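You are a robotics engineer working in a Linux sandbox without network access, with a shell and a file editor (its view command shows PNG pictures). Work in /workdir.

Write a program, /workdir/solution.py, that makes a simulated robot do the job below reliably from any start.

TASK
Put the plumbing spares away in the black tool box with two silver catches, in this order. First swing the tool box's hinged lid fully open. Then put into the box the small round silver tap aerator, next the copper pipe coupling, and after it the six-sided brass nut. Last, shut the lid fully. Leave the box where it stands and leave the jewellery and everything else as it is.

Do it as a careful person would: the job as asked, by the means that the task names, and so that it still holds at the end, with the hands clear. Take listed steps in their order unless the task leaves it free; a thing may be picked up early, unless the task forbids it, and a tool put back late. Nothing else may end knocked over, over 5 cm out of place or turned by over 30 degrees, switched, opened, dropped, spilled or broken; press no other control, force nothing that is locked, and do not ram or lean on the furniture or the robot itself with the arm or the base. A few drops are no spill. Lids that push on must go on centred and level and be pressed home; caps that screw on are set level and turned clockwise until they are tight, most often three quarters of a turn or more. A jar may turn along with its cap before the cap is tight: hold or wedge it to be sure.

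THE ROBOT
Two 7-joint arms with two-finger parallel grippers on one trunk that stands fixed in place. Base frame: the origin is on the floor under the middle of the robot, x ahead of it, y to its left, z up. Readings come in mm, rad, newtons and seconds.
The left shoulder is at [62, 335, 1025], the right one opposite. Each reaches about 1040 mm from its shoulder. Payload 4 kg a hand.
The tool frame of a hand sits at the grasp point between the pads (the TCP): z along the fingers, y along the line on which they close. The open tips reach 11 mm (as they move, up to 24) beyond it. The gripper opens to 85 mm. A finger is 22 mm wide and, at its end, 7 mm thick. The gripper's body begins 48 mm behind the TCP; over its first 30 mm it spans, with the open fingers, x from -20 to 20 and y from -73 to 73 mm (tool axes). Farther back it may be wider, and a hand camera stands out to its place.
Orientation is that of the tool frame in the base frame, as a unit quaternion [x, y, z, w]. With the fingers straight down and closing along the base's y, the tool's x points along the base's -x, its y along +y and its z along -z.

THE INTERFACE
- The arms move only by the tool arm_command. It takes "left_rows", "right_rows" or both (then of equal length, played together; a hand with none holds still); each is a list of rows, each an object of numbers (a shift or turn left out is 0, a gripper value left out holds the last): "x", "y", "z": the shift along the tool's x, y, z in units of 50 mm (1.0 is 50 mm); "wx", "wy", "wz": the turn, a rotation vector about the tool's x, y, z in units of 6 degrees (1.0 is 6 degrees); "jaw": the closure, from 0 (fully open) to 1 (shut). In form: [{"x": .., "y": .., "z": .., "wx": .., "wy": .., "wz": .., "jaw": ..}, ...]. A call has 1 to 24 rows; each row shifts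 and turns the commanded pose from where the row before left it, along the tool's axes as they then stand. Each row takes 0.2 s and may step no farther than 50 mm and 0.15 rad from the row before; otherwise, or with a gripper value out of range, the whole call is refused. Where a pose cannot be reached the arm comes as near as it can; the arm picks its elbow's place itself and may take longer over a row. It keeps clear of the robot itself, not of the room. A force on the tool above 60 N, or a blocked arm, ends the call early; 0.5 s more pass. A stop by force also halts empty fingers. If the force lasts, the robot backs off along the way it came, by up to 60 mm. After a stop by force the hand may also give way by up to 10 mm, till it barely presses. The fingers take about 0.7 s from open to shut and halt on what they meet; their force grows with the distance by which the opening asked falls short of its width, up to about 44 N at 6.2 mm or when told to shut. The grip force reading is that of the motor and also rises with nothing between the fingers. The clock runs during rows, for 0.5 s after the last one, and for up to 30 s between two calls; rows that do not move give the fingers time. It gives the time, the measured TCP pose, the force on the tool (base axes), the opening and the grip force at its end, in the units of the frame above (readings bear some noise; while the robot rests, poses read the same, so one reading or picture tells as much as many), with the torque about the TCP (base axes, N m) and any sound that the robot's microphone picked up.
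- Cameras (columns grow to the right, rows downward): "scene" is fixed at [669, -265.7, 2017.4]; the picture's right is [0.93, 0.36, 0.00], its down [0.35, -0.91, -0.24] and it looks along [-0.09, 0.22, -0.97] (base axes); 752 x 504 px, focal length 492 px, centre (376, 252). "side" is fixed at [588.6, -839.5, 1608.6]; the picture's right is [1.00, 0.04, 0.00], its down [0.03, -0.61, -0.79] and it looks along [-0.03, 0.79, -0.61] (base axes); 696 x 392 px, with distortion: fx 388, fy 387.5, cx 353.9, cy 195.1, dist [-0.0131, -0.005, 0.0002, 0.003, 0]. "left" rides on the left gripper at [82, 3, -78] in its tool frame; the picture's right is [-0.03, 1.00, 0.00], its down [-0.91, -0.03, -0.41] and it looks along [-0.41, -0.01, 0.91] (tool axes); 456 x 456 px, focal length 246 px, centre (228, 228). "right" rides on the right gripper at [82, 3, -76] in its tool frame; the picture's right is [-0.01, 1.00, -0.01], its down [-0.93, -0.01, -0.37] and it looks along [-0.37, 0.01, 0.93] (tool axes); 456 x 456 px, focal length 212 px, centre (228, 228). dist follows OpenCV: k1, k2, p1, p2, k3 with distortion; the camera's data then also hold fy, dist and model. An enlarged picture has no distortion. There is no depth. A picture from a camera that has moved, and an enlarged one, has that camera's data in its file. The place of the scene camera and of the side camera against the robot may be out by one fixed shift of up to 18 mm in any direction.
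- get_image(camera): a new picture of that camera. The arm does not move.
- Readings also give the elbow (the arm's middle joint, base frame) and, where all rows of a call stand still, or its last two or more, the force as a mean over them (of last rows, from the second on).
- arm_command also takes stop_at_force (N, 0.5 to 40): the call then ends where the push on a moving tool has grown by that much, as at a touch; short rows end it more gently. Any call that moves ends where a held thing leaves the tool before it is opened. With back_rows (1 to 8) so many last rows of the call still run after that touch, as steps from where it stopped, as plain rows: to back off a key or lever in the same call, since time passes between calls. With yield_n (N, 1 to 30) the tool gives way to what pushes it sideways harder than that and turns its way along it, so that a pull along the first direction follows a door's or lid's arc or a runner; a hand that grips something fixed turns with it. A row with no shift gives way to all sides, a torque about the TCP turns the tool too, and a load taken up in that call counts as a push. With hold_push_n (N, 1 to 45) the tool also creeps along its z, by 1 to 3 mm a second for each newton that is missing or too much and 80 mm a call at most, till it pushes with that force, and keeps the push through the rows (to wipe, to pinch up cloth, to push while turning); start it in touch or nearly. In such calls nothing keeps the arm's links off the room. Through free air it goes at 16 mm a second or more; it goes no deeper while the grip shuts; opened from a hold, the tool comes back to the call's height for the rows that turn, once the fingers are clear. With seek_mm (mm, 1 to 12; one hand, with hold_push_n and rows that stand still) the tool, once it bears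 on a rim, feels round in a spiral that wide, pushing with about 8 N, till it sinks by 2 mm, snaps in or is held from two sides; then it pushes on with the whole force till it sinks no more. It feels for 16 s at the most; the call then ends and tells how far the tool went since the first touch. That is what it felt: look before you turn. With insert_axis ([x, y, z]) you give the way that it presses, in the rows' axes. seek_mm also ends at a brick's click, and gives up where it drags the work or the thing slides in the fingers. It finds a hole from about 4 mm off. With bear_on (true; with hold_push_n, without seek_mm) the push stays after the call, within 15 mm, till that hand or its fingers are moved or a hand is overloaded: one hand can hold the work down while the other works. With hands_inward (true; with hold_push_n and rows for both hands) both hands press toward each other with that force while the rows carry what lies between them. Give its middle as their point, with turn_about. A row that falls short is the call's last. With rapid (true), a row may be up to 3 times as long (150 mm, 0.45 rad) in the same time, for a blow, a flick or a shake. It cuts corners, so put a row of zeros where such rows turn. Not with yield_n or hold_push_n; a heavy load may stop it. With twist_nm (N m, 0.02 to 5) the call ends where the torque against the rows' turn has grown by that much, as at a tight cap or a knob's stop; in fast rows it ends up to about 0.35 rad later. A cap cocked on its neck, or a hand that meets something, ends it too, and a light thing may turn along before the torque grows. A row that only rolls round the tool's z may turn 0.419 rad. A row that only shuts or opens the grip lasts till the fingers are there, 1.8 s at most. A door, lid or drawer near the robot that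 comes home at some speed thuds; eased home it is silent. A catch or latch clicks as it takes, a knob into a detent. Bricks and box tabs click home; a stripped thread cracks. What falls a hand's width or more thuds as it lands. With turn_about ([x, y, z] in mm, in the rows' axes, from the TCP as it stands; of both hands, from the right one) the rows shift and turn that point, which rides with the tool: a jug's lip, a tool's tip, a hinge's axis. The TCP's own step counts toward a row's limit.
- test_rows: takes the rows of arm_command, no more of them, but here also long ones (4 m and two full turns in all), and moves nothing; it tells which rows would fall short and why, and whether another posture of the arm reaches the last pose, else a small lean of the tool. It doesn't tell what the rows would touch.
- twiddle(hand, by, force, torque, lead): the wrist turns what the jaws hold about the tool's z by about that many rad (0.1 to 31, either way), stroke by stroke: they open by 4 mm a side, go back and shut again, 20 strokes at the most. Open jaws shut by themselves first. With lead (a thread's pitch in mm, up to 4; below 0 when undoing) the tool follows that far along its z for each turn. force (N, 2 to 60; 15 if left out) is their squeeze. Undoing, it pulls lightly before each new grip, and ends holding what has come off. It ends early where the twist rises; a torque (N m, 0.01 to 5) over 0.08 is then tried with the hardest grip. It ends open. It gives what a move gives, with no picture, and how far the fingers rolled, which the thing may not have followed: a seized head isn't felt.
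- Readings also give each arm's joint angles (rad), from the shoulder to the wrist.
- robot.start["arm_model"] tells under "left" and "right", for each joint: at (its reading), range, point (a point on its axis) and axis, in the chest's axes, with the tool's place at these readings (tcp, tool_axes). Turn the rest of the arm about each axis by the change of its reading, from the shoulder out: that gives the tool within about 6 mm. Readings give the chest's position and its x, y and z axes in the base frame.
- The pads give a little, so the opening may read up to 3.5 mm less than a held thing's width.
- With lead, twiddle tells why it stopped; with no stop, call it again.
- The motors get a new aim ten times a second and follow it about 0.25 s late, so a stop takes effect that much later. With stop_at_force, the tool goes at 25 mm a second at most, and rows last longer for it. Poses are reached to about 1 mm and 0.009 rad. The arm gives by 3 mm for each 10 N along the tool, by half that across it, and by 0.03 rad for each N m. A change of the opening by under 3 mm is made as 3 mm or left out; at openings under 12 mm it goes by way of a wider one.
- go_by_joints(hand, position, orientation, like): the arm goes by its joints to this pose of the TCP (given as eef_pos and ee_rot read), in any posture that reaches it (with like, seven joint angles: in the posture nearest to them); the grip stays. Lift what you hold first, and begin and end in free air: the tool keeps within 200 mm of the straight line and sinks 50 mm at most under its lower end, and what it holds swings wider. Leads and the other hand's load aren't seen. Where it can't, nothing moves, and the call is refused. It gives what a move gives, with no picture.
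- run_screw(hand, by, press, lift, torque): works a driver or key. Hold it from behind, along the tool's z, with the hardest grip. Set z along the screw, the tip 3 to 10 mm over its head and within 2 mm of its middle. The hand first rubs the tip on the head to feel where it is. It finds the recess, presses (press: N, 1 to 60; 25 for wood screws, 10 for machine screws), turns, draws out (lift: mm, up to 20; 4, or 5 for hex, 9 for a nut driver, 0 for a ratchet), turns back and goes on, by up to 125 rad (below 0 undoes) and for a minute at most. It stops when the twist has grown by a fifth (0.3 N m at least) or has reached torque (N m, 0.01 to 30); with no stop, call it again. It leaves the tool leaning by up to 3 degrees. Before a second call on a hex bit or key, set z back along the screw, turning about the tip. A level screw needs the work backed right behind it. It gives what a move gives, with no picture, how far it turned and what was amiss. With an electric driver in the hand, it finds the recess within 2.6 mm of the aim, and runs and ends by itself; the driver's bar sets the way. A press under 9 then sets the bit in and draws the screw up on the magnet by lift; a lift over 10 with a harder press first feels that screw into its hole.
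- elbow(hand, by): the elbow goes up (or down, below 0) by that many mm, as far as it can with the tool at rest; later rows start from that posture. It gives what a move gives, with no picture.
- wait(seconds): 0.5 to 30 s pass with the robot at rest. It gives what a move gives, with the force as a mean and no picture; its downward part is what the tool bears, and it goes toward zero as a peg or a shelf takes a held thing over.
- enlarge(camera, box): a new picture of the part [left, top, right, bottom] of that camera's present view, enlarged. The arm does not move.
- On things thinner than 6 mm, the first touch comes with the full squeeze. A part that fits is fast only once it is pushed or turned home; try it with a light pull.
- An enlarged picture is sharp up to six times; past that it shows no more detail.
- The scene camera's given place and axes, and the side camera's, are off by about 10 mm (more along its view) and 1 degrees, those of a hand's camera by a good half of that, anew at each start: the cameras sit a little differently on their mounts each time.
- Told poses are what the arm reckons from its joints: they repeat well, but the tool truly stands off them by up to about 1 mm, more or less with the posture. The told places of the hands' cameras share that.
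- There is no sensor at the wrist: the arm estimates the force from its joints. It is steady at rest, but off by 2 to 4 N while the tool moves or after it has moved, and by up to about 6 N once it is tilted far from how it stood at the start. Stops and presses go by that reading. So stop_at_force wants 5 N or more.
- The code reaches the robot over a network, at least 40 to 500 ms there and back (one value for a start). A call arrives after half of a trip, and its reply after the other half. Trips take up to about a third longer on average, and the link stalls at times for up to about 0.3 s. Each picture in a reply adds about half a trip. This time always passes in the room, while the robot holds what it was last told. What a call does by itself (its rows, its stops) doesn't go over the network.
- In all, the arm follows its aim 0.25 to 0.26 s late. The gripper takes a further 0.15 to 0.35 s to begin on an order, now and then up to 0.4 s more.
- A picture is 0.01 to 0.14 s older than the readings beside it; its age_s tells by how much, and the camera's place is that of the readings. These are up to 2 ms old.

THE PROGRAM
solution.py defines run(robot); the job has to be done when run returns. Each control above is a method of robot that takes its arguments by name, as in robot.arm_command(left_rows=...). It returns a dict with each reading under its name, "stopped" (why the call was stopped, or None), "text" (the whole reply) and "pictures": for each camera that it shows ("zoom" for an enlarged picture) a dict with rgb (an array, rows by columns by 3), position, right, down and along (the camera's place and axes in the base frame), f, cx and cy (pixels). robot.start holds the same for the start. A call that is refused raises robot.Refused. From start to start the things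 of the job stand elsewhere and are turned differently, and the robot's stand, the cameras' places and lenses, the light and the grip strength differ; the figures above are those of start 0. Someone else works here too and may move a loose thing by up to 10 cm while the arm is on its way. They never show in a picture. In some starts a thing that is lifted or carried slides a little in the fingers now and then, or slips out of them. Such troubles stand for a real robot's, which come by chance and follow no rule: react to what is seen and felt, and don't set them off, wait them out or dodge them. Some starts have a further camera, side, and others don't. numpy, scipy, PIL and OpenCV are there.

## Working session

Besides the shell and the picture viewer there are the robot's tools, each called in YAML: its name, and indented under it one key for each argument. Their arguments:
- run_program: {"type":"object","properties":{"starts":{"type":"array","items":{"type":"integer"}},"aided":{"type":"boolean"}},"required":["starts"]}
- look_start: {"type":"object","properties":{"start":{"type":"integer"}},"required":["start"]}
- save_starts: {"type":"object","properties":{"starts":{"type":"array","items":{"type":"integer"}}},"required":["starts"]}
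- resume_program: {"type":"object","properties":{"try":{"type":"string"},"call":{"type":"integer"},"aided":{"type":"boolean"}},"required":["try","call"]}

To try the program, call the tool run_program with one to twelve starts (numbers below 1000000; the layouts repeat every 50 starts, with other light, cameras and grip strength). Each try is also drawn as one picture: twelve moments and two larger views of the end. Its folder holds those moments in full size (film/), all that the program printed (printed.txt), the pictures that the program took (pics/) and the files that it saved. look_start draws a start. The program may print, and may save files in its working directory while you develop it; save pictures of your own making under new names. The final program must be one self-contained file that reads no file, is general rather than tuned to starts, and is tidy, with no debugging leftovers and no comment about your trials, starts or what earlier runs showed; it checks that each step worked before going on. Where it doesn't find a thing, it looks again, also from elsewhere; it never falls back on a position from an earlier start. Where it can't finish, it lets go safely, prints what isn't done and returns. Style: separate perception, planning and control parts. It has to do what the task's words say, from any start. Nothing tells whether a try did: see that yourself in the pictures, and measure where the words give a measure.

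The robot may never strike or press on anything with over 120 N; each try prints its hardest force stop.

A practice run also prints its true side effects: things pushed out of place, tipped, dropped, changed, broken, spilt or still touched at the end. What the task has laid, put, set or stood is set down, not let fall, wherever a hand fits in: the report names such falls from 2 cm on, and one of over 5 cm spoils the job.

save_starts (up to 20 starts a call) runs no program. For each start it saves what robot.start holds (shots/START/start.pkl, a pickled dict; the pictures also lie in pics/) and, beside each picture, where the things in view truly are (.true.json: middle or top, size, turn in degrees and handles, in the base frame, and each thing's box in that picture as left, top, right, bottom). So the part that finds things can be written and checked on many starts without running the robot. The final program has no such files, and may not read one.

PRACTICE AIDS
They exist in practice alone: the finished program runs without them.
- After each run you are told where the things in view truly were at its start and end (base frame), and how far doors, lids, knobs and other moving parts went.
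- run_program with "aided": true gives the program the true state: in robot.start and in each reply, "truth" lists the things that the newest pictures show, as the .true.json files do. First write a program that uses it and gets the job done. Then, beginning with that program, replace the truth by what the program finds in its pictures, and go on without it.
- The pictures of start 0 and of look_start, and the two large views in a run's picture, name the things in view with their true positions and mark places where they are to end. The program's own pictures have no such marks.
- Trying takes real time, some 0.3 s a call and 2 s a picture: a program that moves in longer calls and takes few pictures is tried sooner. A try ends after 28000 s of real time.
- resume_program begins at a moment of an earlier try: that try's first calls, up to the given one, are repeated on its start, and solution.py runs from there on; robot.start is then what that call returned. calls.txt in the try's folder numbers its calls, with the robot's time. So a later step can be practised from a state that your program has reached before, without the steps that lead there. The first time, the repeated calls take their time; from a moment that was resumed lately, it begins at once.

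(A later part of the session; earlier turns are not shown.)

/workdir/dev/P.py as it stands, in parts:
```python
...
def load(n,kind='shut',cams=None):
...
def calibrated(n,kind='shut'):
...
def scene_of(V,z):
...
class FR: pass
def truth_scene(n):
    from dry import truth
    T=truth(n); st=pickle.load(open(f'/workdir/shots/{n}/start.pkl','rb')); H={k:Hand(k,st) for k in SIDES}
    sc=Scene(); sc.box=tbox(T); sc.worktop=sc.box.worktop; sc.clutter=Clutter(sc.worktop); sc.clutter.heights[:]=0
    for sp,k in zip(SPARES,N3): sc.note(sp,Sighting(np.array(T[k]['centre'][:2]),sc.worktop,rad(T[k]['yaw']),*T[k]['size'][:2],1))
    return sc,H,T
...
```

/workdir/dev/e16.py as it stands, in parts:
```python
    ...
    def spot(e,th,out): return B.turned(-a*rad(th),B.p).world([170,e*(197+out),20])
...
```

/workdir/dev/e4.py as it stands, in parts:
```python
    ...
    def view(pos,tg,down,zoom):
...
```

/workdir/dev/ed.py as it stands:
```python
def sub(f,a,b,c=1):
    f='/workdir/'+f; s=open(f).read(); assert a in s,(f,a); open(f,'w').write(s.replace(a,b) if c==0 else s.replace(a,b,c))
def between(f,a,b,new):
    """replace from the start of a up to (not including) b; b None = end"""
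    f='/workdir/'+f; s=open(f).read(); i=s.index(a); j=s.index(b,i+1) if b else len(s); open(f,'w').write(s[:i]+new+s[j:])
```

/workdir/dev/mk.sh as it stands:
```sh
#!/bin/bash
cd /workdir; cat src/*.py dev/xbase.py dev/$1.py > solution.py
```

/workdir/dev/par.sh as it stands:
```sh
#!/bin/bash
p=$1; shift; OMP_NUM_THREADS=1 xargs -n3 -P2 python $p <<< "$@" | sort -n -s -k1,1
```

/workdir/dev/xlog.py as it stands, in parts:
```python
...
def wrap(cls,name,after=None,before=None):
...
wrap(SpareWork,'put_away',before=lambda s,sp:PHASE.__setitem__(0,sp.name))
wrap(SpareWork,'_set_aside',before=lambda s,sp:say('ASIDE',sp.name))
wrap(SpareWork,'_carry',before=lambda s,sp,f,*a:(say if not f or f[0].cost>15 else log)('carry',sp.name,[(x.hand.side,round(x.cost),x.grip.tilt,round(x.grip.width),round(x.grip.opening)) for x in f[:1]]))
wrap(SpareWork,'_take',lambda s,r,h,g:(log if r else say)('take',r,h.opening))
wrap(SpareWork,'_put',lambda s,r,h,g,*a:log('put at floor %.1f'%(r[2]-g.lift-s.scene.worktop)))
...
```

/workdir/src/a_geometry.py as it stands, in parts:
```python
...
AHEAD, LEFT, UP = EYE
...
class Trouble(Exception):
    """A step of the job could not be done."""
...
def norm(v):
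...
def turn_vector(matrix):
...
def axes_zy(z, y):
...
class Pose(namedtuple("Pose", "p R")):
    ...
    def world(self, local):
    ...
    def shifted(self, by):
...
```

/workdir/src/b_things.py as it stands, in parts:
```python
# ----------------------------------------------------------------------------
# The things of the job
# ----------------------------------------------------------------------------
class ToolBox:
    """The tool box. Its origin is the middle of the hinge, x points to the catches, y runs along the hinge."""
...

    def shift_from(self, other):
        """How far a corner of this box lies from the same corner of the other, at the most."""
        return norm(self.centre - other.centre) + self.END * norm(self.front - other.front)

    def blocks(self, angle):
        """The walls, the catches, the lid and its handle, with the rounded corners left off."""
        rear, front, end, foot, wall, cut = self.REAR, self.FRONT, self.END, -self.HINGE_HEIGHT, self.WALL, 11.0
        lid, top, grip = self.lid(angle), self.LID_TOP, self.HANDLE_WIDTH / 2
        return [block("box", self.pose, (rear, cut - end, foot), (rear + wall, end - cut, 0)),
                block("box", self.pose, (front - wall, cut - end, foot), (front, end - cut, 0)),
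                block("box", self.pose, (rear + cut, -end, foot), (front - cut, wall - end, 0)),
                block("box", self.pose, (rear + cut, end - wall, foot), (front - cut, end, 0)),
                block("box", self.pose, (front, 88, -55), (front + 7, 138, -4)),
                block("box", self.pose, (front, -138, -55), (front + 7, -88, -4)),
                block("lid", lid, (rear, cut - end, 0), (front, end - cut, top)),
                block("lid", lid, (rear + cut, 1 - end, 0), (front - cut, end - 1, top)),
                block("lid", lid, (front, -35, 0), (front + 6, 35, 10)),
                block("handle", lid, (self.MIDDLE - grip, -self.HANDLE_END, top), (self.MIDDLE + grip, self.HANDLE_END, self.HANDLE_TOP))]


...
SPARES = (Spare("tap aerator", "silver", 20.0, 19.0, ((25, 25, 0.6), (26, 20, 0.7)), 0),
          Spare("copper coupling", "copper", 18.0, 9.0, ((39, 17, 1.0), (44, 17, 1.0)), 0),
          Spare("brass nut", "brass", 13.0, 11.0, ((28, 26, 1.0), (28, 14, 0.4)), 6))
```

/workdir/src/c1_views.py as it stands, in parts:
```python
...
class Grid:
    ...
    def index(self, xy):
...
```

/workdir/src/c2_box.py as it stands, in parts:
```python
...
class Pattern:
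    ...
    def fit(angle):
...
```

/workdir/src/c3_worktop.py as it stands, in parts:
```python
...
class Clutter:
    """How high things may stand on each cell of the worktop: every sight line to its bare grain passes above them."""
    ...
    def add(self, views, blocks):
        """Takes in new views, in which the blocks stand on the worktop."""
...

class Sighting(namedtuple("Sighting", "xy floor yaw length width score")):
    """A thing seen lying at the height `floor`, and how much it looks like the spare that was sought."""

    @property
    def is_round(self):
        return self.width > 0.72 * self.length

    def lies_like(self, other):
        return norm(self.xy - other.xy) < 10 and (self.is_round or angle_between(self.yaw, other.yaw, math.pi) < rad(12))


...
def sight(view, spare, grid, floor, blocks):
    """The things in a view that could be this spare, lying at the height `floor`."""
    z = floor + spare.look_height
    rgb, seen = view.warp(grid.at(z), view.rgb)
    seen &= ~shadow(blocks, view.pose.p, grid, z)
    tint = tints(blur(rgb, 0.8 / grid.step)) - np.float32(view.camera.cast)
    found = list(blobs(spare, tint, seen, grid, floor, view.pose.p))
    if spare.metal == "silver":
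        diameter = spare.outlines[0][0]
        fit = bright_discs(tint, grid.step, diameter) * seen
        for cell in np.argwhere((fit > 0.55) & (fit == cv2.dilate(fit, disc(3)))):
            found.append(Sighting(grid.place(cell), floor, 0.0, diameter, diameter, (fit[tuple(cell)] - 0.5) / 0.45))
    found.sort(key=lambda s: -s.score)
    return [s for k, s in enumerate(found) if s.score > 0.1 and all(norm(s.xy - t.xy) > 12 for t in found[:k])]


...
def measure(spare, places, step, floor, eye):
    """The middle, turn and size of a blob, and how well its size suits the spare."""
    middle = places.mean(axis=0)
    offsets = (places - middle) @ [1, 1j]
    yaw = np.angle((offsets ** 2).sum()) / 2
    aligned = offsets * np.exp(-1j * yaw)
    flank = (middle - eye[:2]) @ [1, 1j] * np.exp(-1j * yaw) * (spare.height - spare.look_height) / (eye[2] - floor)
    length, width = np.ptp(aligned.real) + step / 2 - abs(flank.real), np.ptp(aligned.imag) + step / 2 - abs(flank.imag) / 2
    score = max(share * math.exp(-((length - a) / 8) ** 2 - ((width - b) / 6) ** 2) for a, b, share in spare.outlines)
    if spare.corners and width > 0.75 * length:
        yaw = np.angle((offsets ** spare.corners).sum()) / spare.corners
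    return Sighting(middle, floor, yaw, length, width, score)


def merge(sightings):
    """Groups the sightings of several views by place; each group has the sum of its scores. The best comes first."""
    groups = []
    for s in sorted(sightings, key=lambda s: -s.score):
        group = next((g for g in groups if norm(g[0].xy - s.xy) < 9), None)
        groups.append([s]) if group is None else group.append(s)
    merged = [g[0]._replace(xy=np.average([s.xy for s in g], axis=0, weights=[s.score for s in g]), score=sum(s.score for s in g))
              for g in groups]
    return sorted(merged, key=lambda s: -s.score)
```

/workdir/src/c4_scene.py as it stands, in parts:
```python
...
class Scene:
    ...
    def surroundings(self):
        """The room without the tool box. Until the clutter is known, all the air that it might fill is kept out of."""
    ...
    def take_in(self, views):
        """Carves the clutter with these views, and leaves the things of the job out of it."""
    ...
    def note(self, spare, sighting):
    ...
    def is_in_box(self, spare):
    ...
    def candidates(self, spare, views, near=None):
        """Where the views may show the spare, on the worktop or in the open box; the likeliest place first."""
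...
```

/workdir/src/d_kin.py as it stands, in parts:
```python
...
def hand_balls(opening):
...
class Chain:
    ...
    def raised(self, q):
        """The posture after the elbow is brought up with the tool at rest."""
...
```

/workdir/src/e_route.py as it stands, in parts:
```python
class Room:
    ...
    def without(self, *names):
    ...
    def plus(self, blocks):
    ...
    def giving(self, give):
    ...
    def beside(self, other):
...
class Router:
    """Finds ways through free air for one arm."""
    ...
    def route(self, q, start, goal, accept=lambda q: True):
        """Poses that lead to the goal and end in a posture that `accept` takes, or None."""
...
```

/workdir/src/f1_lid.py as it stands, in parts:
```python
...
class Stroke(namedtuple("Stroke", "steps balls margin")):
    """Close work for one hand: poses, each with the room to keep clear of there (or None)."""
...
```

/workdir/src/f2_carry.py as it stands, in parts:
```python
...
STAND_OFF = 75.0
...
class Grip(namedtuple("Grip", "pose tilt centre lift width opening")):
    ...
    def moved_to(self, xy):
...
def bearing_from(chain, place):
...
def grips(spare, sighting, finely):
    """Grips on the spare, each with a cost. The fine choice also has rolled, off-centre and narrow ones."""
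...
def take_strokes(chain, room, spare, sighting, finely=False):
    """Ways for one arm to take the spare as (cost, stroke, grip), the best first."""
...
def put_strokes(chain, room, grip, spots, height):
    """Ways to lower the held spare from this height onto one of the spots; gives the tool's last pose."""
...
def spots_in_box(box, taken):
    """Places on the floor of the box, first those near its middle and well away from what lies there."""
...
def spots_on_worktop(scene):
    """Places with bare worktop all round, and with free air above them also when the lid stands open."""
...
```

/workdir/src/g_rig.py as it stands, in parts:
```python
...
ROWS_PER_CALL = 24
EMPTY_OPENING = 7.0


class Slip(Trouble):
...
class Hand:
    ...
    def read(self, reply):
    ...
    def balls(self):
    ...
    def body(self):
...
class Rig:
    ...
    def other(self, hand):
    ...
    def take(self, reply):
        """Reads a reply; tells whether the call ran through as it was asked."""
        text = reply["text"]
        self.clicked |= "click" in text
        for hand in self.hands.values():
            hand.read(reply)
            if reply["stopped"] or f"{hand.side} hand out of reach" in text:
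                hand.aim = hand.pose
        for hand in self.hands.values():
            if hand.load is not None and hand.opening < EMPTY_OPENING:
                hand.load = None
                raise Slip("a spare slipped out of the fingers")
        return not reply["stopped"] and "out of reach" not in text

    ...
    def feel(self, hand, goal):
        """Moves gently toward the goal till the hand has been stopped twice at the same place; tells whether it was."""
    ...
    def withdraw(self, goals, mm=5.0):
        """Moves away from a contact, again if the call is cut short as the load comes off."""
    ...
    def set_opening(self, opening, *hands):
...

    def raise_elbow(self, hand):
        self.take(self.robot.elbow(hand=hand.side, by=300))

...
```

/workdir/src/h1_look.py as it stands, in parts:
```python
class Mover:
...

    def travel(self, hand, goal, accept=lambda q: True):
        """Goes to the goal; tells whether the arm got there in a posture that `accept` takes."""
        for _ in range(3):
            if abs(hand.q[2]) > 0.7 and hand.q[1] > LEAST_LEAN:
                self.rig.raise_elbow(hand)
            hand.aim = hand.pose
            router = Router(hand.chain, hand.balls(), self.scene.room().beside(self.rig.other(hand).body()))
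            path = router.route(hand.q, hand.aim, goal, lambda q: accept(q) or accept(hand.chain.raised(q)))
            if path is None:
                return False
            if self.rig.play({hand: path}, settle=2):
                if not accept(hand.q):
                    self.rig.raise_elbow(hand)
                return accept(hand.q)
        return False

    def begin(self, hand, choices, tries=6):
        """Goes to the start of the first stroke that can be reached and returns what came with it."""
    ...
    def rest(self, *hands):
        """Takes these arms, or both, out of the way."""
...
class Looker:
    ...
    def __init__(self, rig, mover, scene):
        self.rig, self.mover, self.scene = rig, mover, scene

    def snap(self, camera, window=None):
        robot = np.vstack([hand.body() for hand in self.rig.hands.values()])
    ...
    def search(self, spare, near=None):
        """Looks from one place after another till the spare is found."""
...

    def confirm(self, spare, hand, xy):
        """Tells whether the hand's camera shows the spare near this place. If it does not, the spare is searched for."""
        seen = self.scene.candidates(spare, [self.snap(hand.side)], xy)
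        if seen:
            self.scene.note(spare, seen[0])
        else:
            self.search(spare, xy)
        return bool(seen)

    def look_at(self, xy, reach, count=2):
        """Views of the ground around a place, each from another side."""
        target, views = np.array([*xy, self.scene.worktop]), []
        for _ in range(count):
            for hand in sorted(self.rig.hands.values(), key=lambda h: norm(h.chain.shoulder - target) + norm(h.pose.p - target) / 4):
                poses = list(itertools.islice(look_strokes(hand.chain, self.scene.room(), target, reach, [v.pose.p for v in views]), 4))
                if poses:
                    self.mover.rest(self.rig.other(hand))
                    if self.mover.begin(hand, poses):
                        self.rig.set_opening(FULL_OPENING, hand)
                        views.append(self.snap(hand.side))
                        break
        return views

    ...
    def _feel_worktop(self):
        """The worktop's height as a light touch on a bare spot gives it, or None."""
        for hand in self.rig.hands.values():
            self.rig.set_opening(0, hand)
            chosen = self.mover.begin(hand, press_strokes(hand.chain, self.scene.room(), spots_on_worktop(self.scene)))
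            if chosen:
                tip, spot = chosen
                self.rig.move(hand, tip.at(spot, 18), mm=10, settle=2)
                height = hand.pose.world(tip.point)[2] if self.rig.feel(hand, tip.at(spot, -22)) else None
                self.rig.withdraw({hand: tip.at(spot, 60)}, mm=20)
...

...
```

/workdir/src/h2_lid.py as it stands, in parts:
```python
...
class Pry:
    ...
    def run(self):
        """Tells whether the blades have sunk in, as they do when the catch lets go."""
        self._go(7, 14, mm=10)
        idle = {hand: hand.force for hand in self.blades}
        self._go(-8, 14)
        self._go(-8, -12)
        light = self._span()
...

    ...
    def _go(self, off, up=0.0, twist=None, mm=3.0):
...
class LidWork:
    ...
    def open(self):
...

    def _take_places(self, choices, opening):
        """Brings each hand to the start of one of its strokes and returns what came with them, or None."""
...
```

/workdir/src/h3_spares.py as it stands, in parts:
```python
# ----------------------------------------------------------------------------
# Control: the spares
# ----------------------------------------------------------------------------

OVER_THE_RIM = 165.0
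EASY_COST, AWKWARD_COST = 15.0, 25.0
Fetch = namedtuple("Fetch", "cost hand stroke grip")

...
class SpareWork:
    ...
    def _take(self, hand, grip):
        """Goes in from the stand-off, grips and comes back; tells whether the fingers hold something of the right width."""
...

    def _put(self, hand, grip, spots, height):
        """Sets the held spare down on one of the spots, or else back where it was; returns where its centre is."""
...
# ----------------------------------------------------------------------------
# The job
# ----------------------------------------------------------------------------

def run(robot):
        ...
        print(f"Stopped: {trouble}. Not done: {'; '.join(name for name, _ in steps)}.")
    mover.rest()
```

View /workdir/view/a.png

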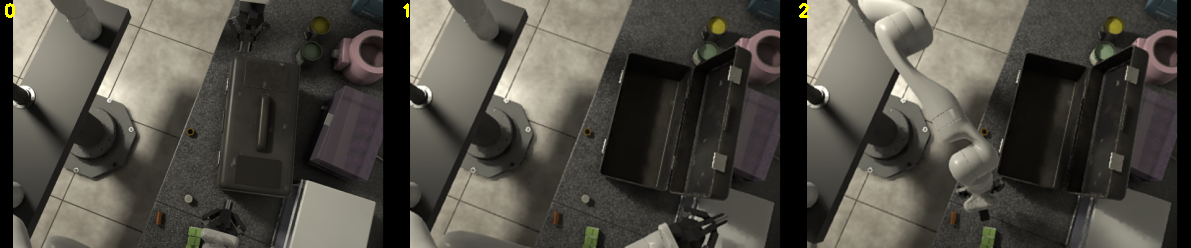

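```bash
cd /workdir/runs; for d in 036_start100 036_start54 037_start60; do grep -A4 "go (-8, 14)" $d/detail.txt | cut -c1-210; done; grep -h "go (-8, -12)" */detail.txt | cut -c1-120
```

```text
 go (-8, 14) {} span 202.8 [(np.float64(14.9), [-4.0, 9.0, 0.0]), (np.float64(13.7), [-1.0, -5.0, 2.0])]
  t87 l [611 298 943] f[0 1 0] w0.0 r [651  44 943] f[-1 -3  2] w16.0 stopped in row 11 (right hand): the force on the tool passed its limit at 60 N (the readings are fro
  t89 l [611 298 943] f[ 0 11 10] w0.0 r [649  44 944] f[  0 -10  10] w16.0
 go (-8, -12) {} span 205.6 [(np.float64(-6.9), [-0.0, 11.0, 9.0]), (np.float64(-6.3), [0.0, -10.0, 10.0])]
  t91 l [611 298 943] f[-4 21  4] w0.0 r [651  44 944] f[  1 -19   4] w16.3
 go (-8, 14) {} span 204.5 [(np.float64(13.5), [1.0, 8.0, -1.0]), (np.float64(14.9), [-5.0, -15.0, 2.0])]
  t81 l [622 296 944] f[1 1 0] w0.0 r [642  41 944] f[-2 -4  0] w16.0 stopped in row 7 (right hand): the force on the tool passed its limit at 60 N (the readings are from
  t84 l [622 296 924] f[-1  5 -3] w0.0 r [642  41 943] f[ -4 -17  22] w16.4
 go (-8, -12) {} span 205.4 [(np.float64(-13.5), [-1.0, 5.0, -1.0]), (np.float64(6.3), [-4.0, -17.0, 22.0])]
  t86 l [623 297 924] f[-3 17  1] w0.0 r [643  43 945] f[ -2 -24   2] w16.4
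 go (-8, 14) {} span 205.3 [(13.9, [-3.0, 10.0, -2.0]), (14.5, [-5.0, -10.0, 4.0])]
  t108 l [619 323 941] f[-3  2 -1] w16.1 r [623  65 940] f[0 0 2] w0.0 stopped in row 9 (right hand): the force on the tool passed its limit at 60 N (the readings are from
  t110 l [619 323 941] f[-5 12 20] w16.4 r [624  65 940] f[  0 -12  19] w0.0
 go (-8, -12) {} span 207.4 [(1.3, [-5.0, 12.0, 20.0]), (1.0, [-1.0, -13.0, 19.0])]
  t113 l [618 323 942] f[-3 22  2] w16.1 r [624  66 941] f[ -5 -24   7] w0.0
 go (-8, -12) {} span 205.6 [(np.float64(-6.9), [-0.0, 11.0, 9.0]), (np.float64(-6.3), [0.0, -10.0, 10.0])]
 go (-8, -12) {} span 205.4 [(np.float64(-13.5), [-1.0, 5.0, -1.0]), (np.float64(6.3), [-4.0, -17.0, 22.0])]
 go (-8, -12) {} span 399.1 [(np.float64(0.2), [2.0, 13.0, 19.0]), (np.float64(0.6), [-1.0, -16.0, 19.0])]
 go (-8, -12) {} span 398.2 [(np.float64(-0.9), [-2.0, 9.0, 18.0]), (np.float64(0.3), [1.0, -13.0, 15.0])]
 go (-8, -12) {} span 398.2 [(0.6, [-8.0, 10.0, 19.0]), (0.2, [4.0, -4.0, 7.0])]
 go (-8, -12) {} span 397.7 [(1.0, [-4.0, 9.0, 17.0]), (1.8, [-2.0, -13.0, 16.0])]
 go (-8, -12) {} span 208.6 [(1.5, [-3.0, 12.0, 24.0]), (1.6, [-0.0, -9.0, 18.0])]
 go (-8, -12) {} span 398.2 [(0.3, [-0.0, 16.0, 13.0]), (1.0, [-4.0, -12.0, 17.0])]
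 go (-8, -12) {} span 207.4 [(1.3, [-5.0, 12.0, 20.0]), (1.0, [-1.0, -13.0, 19.0])]
 go (-8, -12) {} span 206.9 [(1.0, [-1.0, 12.0, 19.0]), (-0.5, [-1.0, -7.0, 13.0])]
```

```bash
cd /workdir && rm -rf src_bak2 && cp -r src src_bak2 && cd dev && python - <<'EOF'
from ed import *
# perception
sub('src/c3_worktop.py','''"xy floor yaw length width score")):
    """A thing seen lying at the height `floor`, and''','''"xy floor yaw length width score eye")):
    """A thing seen from `eye` to lie at the height `floor`, and''')
sub('src/c3_worktop.py','(fit[tuple(cell)] - 0.5) / 0.45))','(fit[tuple(cell)] - 0.5) / 0.45, view.pose.p))')
sub('src/c3_worktop.py','return Sighting(middle, floor, yaw, length, width, score)','return Sighting(middle, floor, yaw, length, width, score, eye)')
sub('src/c3_worktop.py','''    """Groups the sightings of several views by place; each group has the sum of its scores. The best comes first."""''','''    """Groups sightings by place and sums the scores that each place has from different eyes. The best comes first."""''')
sub('src/c3_worktop.py','''        groups.append([s]) if group is None else group.append(s)
''','''        if group is None:
            groups.append([s])
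        elif all(norm(s.eye - other.eye) > 30 for other in group):
            group.append(s)
''')
sub('dev/P.py',"*T[k]['size'][:2],1))","*T[k]['size'][:2],1,None))")
between('src/b_things.py','    def shift_from','    def blocks','')
# looking
between('src/h1_look.py','    def confirm','    def look_at','''    def confirm(self, spare, hand, xy):
        """Tells whether the spare is near this place, as the hand's camera shows it or a search from elsewhere just has."""
        seen = [s for s in self.scene.candidates(spare, [self.snap(hand.side)], xy) if s.score > 0.55 or norm(s.xy - xy) < 10]
        searched, self.blind_spot = self.blind_spot, None
        if seen:
            self.scene.note(spare, seen[0])
        elif searched is None or norm(searched - xy) > 6:
            self.blind_spot = xy
            self.search(spare, xy)
            return False
        return True

''')
sub('src/h1_look.py','''        self.rig, self.mover, self.scene = rig, mover, scene
''','''        self.rig, self.mover, self.scene = rig, mover, scene
        self.blind_spot = None
''')
sub('src/h1_look.py','height = hand.pose.world(tip.point)[2] if','height = hand.pose.world(tip.point)[2] + PAD_GIVE if')
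sub('src/g_rig.py','EMPTY_OPENING = 7.0\n','EMPTY_OPENING = 7.0\nPAD_GIVE = 0.8\n')
sub('src/h1_look.py','''            hand.aim = hand.pose
            router = Router(hand.chain, hand.balls(), self.scene.room().beside(self.rig.other(hand).body()))
            path = router.route(hand.q, hand.aim, goal, lambda q: accept(q) or accept(hand.chain.raised(q)))
''','''            hand.aim = hand.pose
            path = self.route(hand, hand.balls(), goal, accept)
''')
sub('src/h1_look.py','''    def travel(self''','''    def route(self, hand, balls, goal, accept):
        router = Router(hand.chain, balls, self.scene.room().beside(self.rig.other(hand).body()))
        return router.route(hand.q, hand.pose, goal, lambda q: accept(q) or accept(hand.chain.raised(q)))

    def travel(self''')
# pry
sub('src/h2_lid.py','''        self._go(7, 14, mm=10)''','''        self._go(7, 10, mm=10)''')
sub('src/h2_lid.py','''        self._go(-8, 14)
        self._go(-8, -12)''','''        self._go(-7, 10)
        self._go(-7, -8, mm=1.3)''')
# spares
between('src/h3_spares.py','Fetch = namedtuple','    def _take','''Fetch = namedtuple("Fetch", "cost hand stroke grip puts", defaults=[()])


def least_cost(fetches):
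    return min((fetch.cost for fetch in fetches), default=math.inf)


class FetchPlanner:
    """Chooses the hand, the grip and the place to which a spare is carried."""

    def __init__(self, scene, hands):
        self.scene, self.hands = scene, hands

    def is_in_the_lids_way(self, spare):
        """Whether the spare could hardly be taken from where it lies once the lid stands open."""
        later = least_cost(self.takes(spare, ToolBox.OPEN))
        return later > AWKWARD_COST and later > least_cost(self.takes(spare, self.scene.lid)) + 10

    def takes(self, spare, lid):
        """The best few ways for each hand to take the spare, with the lid at this angle."""
        found = []
        for finely in (False, True):
            if least_cost(found) > EASY_COST:
                for hand in self.hands:
                    strokes = take_strokes(hand.chain, self._room(lid), spare, self.scene.spares[spare], finely)
                    found += [Fetch(cost, hand, stroke, grip) for cost, stroke, grip in itertools.islice(strokes, 3)]
        return found

    def into_box(self, spare, takes):
        return self._with_puts(spare, takes, self._spots_in_box(spare), OVER_THE_RIM)

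    def aside(self, spare, takes):
        """Ways to carry the spare to a bare place from which the hand that best reaches into the box can take it."""
        sighting, room = self.scene.spares[spare], self._room(ToolBox.OPEN)
        grip, _ = next(grips(spare, sighting, False))
        finisher = max((hand.chain for hand in self.hands), key=lambda chain: sum(
            any(put_strokes(chain, room, grip, [spot], OVER_THE_RIM)) for spot in self._spots_in_box(spare)[:16]))

        def cost(spot):
            there = sighting._replace(xy=spot[:2], yaw=bearing_from(finisher, spot))
            return next(take_strokes(finisher, room, spare, there), [math.inf])[0] + norm(there.xy - sighting.xy) / 80

        rated = sorted(((cost(spot), spot) for spot in spots_on_worktop(self.scene)), key=lambda pair: pair[0])
        return self._with_puts(spare, takes, [spot for rating, spot in rated if rating < AWKWARD_COST], STAND_OFF)

    def _room(self, lid):
        return self.scene.surroundings().plus(self.scene.box.blocks(lid)).giving(30)

    def _spots_in_box(self, spare):
        return spots_in_box(self.scene.box, [s.xy for other, s in self.scene.spares.items() if other != spare])

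    def _with_puts(self, spare, takes, spots, height):
        """Those of the takes after which the hand could set the spare down on one of the spots, the best first."""
        room, unable, kept = self._room(self.scene.lid).without(spare.name), set(), []
        for fetch in takes:
            if fetch.hand not in unable:
                puts = list(itertools.islice(put_strokes(fetch.hand.chain, room, fetch.grip, spots, height), PUT_CHOICES))
                kept.append(fetch._replace(puts=puts)) if puts else unable.add(fetch.hand)
        return sorted(kept, key=lambda fetch: fetch.cost + 8 / len(fetch.puts) + norm(fetch.hand.pose.p - fetch.grip.centre) / 300)


# ----------------------------------------------------------------------------
# Control: the spares
# ----------------------------------------------------------------------------


class SpareWork:
    """Picks the spares up and sets them down."""

    def __init__(self, rig, mover, looker, scene):
        self.rig, self.mover, self.looker, self.scene = rig, mover, looker, scene
        self.planner = FetchPlanner(scene, list(rig.hands.values()))

    def clear_the_lid(self):
        for spare in SPARES:
            for _ in range(4):
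                fetch = spare in self.scene.spares and self.planner.is_in_the_lids_way(spare) and self._approach_to_set_aside(spare)
                if not fetch or self._carry(spare, fetch):
                    break

    def put_away(self, spare):
        scene = self.scene
        for _ in range(8):
            if spare not in scene.spares and not self.looker.search(spare):
                raise Trouble(f"the {spare.name} is not in sight")
            takes = self.planner.takes(spare, scene.lid)
            direct, limit = self.planner.into_box(spare, takes), max(AWKWARD_COST, least_cost(takes) + 10)
            fetch = self._approach([f for f in direct if f.cost <= limit])
            if not fetch and scene.is_in_box(spare):
                return
            fetch = fetch or self._approach_to_set_aside(spare) or self._approach([f for f in direct if f.cost > limit])
            if not fetch:
                raise Trouble(f"no hand can get at the {spare.name}")
            if self._carry(spare, fetch) and scene.is_in_box(spare):
                return
        raise Trouble(f"the {spare.name} cannot be brought into the box")

    def _approach(self, fetches):
        """Brings a hand to the start of the first fetch from which there is also a way on, and returns that fetch."""
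        stuck = set()
        for fetch in fetches:
            hand, laden = fetch.hand, np.vstack([hand_balls(fetch.grip.width), fetch.grip.load])
            if hand not in stuck:
                self.mover.rest(self.rig.other(hand))
                if self.mover.begin(hand, [(fetch.stroke, fetch)]):
                    if any(self.mover.route(hand, laden, put.start, functools.partial(put.works_from, hand.chain)) for put, _ in fetch.puts):
                        return fetch
                    stuck.add(hand)
        return None

    def _approach_to_set_aside(self, spare):
        if least_cost(self.planner.takes(spare, self.scene.lid)) > AWKWARD_COST:
            self.scene.take_in(self.looker.look_at(self.scene.spares[spare].xy, 90))
        return self._approach(self.planner.aside(spare, self.planner.takes(spare, self.scene.lid)))

    def _carry(self, spare, fetch):
        """Takes the spare, sets it down and sees where it lies afterwards; tells whether it was set down."""
        hand, expected = fetch.hand, self.scene.spares[spare]
        self.rig.set_opening(fetch.grip.opening, hand)
        if not self.looker.confirm(spare, hand, expected.xy) or not self.scene.spares[spare].lies_like(expected):
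            return False
        grip = fetch.grip.moved_to(self.scene.spares.pop(spare).xy)
        try:
            if self._take(hand, grip):
                place = self._put(hand, grip, fetch.puts + [(Stroke([(grip.stand_off, None)], None, 0), grip.pose)])
                if not self.looker.confirm(spare, hand, place[:2]) and spare not in self.scene.spares:
                    self.scene.note(spare, expected._replace(xy=place[:2], floor=place[2] - grip.lift))
                return True
        except Slip:
            self.rig.withdraw({hand: hand.pose.shifted(UP * 30)})
        self.looker.search(spare, hand.pose.p[:2])
        return False

''')
between('src/h3_spares.py','    def _put(','# -----------------------------------------------------------'+'-'*17+'\n# The job','''    def _put(self, hand, grip, puts):
        """Sets the held spare down in the first way that is open; returns where its centre is."""
        pose = self.mover.begin(hand, puts, tries=len(puts))
        if pose is None:
            raise Trouble("a hand finds no way to set its spare down")
        above = hand.aim
        self.rig.withdraw({hand: pose.shifted((above.p - pose.p) * 20 / (above.p - pose.p)[2])}, mm=20)
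        if not self.rig.feel(hand, pose):
            self.rig.feel(hand, pose.shifted(-UP * 10))
        place = hand.pose.world(grip.load[:3])
        self.rig.release(hand)
        self.rig.withdraw({hand: above}, mm=20)
        return place


''')
sub('src/h3_spares.py','''# Control: the spares
# ----------------------------------------------------------------------------

OVER_THE_RIM = 165.0
''','''# Planning: which hand carries a spare, and where to
# ----------------------------------------------------------------------------

OVER_THE_RIM = 165.0
PUT_CHOICES = 10
''')
sub('src/g_rig.py','''    def raise_elbow''','''    def release(self, hand):
        hand.load = None
        self.set_opening(hand.opening + 14, hand)

    def let_go(self):
        """Lowers whatever a hand still holds till it rests, and leaves it there."""
        for hand in self.hands.values():
            if hand.load is not None:
                above, hand.load = hand.pose, None
                self.feel(hand, above.shifted(-UP * 500))
                self.release(hand)
                self.withdraw({hand: above}, mm=20)

    def raise_elbow''')
sub('src/h3_spares.py','''    mover.rest()
''','''        rig.let_go()
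    mover.rest()
''')
s=open('../src/h3_spares.py').read(); i=s.index('# ----------------------------------------------------------------------------\n# Control: the spares')
open('../src/h3_spares.py','w').write(s[i:])
f=open('../src/f2_carry.py').read(); j=f.index('# ----------------------------------------------------------------------------\n# Planning: where to look')
open('../src/f2_carry.py','w').write(f[:j]+s[:i]); open('../src/f3_views.py','w').write(f[j:])
sub('dev/xlog.py',"wrap(SpareWork,'_set_aside'","wrap(SpareWork,'_approach_to_set_aside'")
between('dev/xlog.py',"wrap(SpareWork,'_carry'","wrap(SpareWork,'_take'","""wrap(SpareWork,'_carry',before=lambda s,sp,x:(say if x.cost>15 else log)('carry',sp.name,x.hand.side,round(x.cost),x.grip.tilt,round(x.grip.width),round(x.grip.opening),len(x.puts)))
""")
EOF
cat > tplan.py <<'EOF'
"""plays the planning of the spares on a scene without moving"""
from P import *
class W(SpareWork):
    def _approach(s,F): return F[0] if F else None
    def _carry(s,spare,f):
        old=s.scene.spares.pop(spare); p=f.puts[0]
        c=p[1].world(f.grip.load[:3]); s.scene.note(spare,old._replace(xy=c[:2],yaw=old.yaw+turn_vector(axes_zy(UP,p[1].R[:,1])@axes_zy(UP,f.grip.pose.R[:,1]).T)[2]))
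        out.append('%s:%s%.0f t%d>%.0f n%d%s'%(spare.name[0],f.hand.side[0],f.cost,f.grip.tilt,math.degrees(math.acos(-p[1].R[2,2])),len(f.puts),'' if s.scene.is_in_box(spare) else '@%d,%d'%tuple(c[:2]))); return True
for n in [int(a) for a in sys.argv[1:]]:
    if n<30: sc,H,T=truth_scene(n); G=Clutter.GRID.xy; sc.clutter.bare[:]=(G[...,0]>min(s.xy[0] for s in sc.spares.values())-30)&(G[...,0]<850)&(G[...,1]>-230)
    else: V,T,z,H=calibrated(n); sc=scene_of(V,z)
    rig=FR(); rig.hands=H; lk=FR(); lk.look_at=lambda *a:[]; w=W(rig,None,lk,sc); out=[]; t=time.time()
    try:
        w.clear_the_lid(); sc.lid=ToolBox.OPEN; out.append('|')
        for sp in SPARES: w.put_away(sp)
    except Trouble as e: out.append(str(e))
    print(n,*out,'%.0fs'%(time.time()-t),flush=True)
EOF
./par.sh tplan.py 1 3 7 10 15 20 26 29 9; tail -22 ../src/h3_spares.py
```

```text
1 | t:r0 t12>12 n10 no hand can get at the copper coupling 9s
3 | t:r0 t0>36 n6 c:l15 t60>42 n10 b:r11 t48>48 n10@660,-100 b:l2 t24>24 n10 8s
7 | t:l0 t0>0 n10 c:l13 t48>48 n10 b:l4 t36>36 n10 2s
9 | t:r1 t24>24 n10 c:r2 t24>36 n9 b:l6 t48>48 n10 4s
10 | t:l4 t36>36 n10 c:l4 t-12>12 n10 b:l12 t60>60 n10 5s
15 | no hand can get at the tap aerator 3s
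20 | t:l8 t48>48 n10 c:l12 t48>48 n10 b:l10 t60>60 n10 2s
26 b:l13 t48>48 n10@780,340 | t:r0 t0>12 n10 c:r1 t12>12 n7 b:l0 t12>12 n10 22s
29 | t:r0 t12>12 n10 c:r0 t0>18 n10 b:r33 t66>60 n10 4s
# ----------------------------------------------------------------------------


def run(robot):
    rig, scene = Rig(robot), Scene()
    mover = Mover(rig, scene)
    looker = Looker(rig, mover, scene)
    lid, spares = LidWork(rig, mover, looker, scene), SpareWork(rig, mover, looker, scene)
    steps = [("find the box and the spares", looker.survey),
             ("make room for the lid", spares.clear_the_lid),
             ("open the lid", lid.open),
             *[(f"put the {spare.name} into the box", functools.partial(spares.put_away, spare)) for spare in SPARES],
             ("shut the lid", lid.shut)]
    try:
        while steps:
            steps[0][1]()
            steps.pop(0)
        print("The spares are in the tool box and its lid is shut.")
    except (Trouble, robot.Refused) as trouble:
        print(f"Stopped: {trouble}. Not done: {'; '.join(name for name, _ in steps)}.")
        rig.let_go()
    mover.rest()
```

```bash
cd /workdir/dev && python - <<'EOF'
from ed import *
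between('src/f2_carry.py','''        """Ways to carry the spare to a bare place''','        rated = sorted','''        """Ways to carry the spare to a bare place at which a hand that reaches well into the box can take it."""
        sighting, room = self.scene.spares[spare], self._room(ToolBox.OPEN)
        grip, _ = next(grips(spare, sighting, False))
        targets = self._spots_in_box(spare)[::2]
        reach = {hand.chain: sum(any(put_strokes(hand.chain, room, grip, [spot], OVER_THE_RIM)) for spot in targets) for hand in self.hands}

        def cost_for(chain, spot):
            there = sighting._replace(xy=spot[:2], yaw=bearing_from(chain, spot))
            return next(take_strokes(chain, room, spare, there), [math.inf])[0] + 10 / reach[chain] if reach[chain] else math.inf

        def cost(spot):
            return min(cost_for(chain, spot) for chain in reach) + norm(spot[:2] - sighting.xy) / 80

''')
EOF
./par.sh tplan.py 3 15 26
```

```text
3 | t:r0 t0>36 n6 c:l15 t60>42 n10 b:r11 t48>48 n10@660,-100 b:l2 t24>24 n10 8s
15 | no hand can get at the tap aerator 3s
26 b:l13 t48>48 n10@780,340 | t:r0 t0>12 n10 c:r1 t12>12 n7 b:l0 t12>12 n10 23s
```

```bash
cd /workdir/dev && python - <<'EOF'
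from P import *
sc,H,T=truth_scene(15); G=Clutter.GRID.xy; sc.clutter.bare[:]=(G[...,0]>min(s.xy[0] for s in sc.spares.values())-30)&(G[...,0]<850)&(G[...,1]>-230)
sc.lid=ToolBox.OPEN; P=FetchPlanner(sc,list(H.values())); sp=SPARES[0]
print(sc.box.centre,sc.box.yaw,[s.xy for s in sc.spares.values()],spots_on_worktop(sc))
t=P.takes(sp,sc.lid); print([(f.hand.side,round(f.cost),f.grip.tilt) for f in t], P.into_box(sp,t))
sc.clutter.bare[:]=(G[...,0]>550)&(G[...,0]<850)&(G[...,1]>-230); print([(f.hand.side,f.puts[0][1].p) for f in P.aside(sp,t)])
EOF
```

```text
[713.7  101.82] 0.5516549825285469 [array([ 760., -156.]), array([ 632., -224.]), array([ 812., -260.])] [array([660., 140., 816.]), array([660., 180., 816.]), array([660., 420., 816.]), array([660., 460., 816.]), array([660., 500., 816.]), array([660., 540., 816.]), array([660., 580., 816.]), array([660., 620., 816.]), array([660., 660., 816.]), array([660., 700., 816.]), array([700., 100., 816.]), array([700., 140., 816.]), array([700., 420., 816.]), array([700., 460., 816.]), array([700., 500., 816.]), array([700., 540., 816.]), array([700., 580., 816.]), array([700., 620., 816.]), array([700., 660., 816.]), array([700., 700., 816.]), array([740.,  20., 816.]), array([740.,  60., 816.]), array([740., 100., 816.]), array([740., 380., 816.]), array([740., 420., 816.]), array([740., 460., 816.]), array([740., 500., 816.]), array([740., 540., 816.]), array([740., 580., 816.]), array([740., 620., 816.]), array([740., 660., 816.]), array([740., 700., 816.]), array([780.,  20., 816.]), array([780., 340., 816.]), array([780., 380., 816.]), array([780., 420., 816.]), array([780., 460., 816.]), array([780., 500., 816.]), array([780., 540., 816.]), array([780., 580., 816.]), array([780., 620., 816.]), array([780., 660., 816.]),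 array([780., 700., 816.])]
[('right', 3, 24), ('right', 4, 36), ('right', 4, 24)] []
[]
```

```bash
cd /workdir/dev && python - <<'EOF'
from P import *
for n in (15,65):
    if n<30: sc,H,T=truth_scene(15); G=Clutter.GRID.xy; sc.clutter.bare[:]=(G[...,0]>550)&(G[...,0]<850)&(G[...,1]>-230)
    else: V,T,z,H=calibrated(n); sc=scene_of(V,z)
    sc.lid=ToolBox.OPEN; P=FetchPlanner(sc,list(H.values())); sp=SPARES[0]; s=sc.spares[sp]; room=P._room(sc.lid)
    grip,_=next(grips(sp,s,False))
    print([sum(any(put_strokes(h.chain, room, grip, [spot], OVER_THE_RIM)) for spot in P._spots_in_box(sp)) for h in H.values()])
    ch=H['left'].chain
    print([(p[:2].astype(int).tolist(),round(next(take_strokes(ch,room,sp,s._replace(xy=p[:2],yaw=bearing_from(ch,p))),[99])[0])) for p in spots_on_worktop(sc) if p[1]<0])
    print([(f.hand.side,f.puts[0][1].p) for f in P.aside(sp,P.takes(sp,sc.lid))])
EOF
```

```text
[45, 0]
[]
[]
[45, 0]
[([620, -540], 99), ([620, -500], 12), ([620, -460], 9), ([620, -420], 7), ([620, -380], 6), ([620, -340], 4), ([660, -380], 6), ([660, -340], 6), ([780, -580], 99), ([780, -540], 99), ([780, -500], 99), ([780, -460], 99), ([820, -460], 99), ([860, -180], 99), ([860, -140], 99), ([900, -220], 99), ([900, -180], 99), ([980, -420], 99), ([980, -380], 99), ([980, -340], 99)]
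[('right', array([ 615.3 , -339.92,  842.64])), ('right', array([ 622.22, -340.04,  841.98])), ('right', array([ 615.3 , -339.92,  842.64]))]
```

```bash
cd /workdir && dev/mk.sh xlog && python -c "import solution" && python -m pyflakes --version
```

```text
python3.13: No module named pyflakes
```

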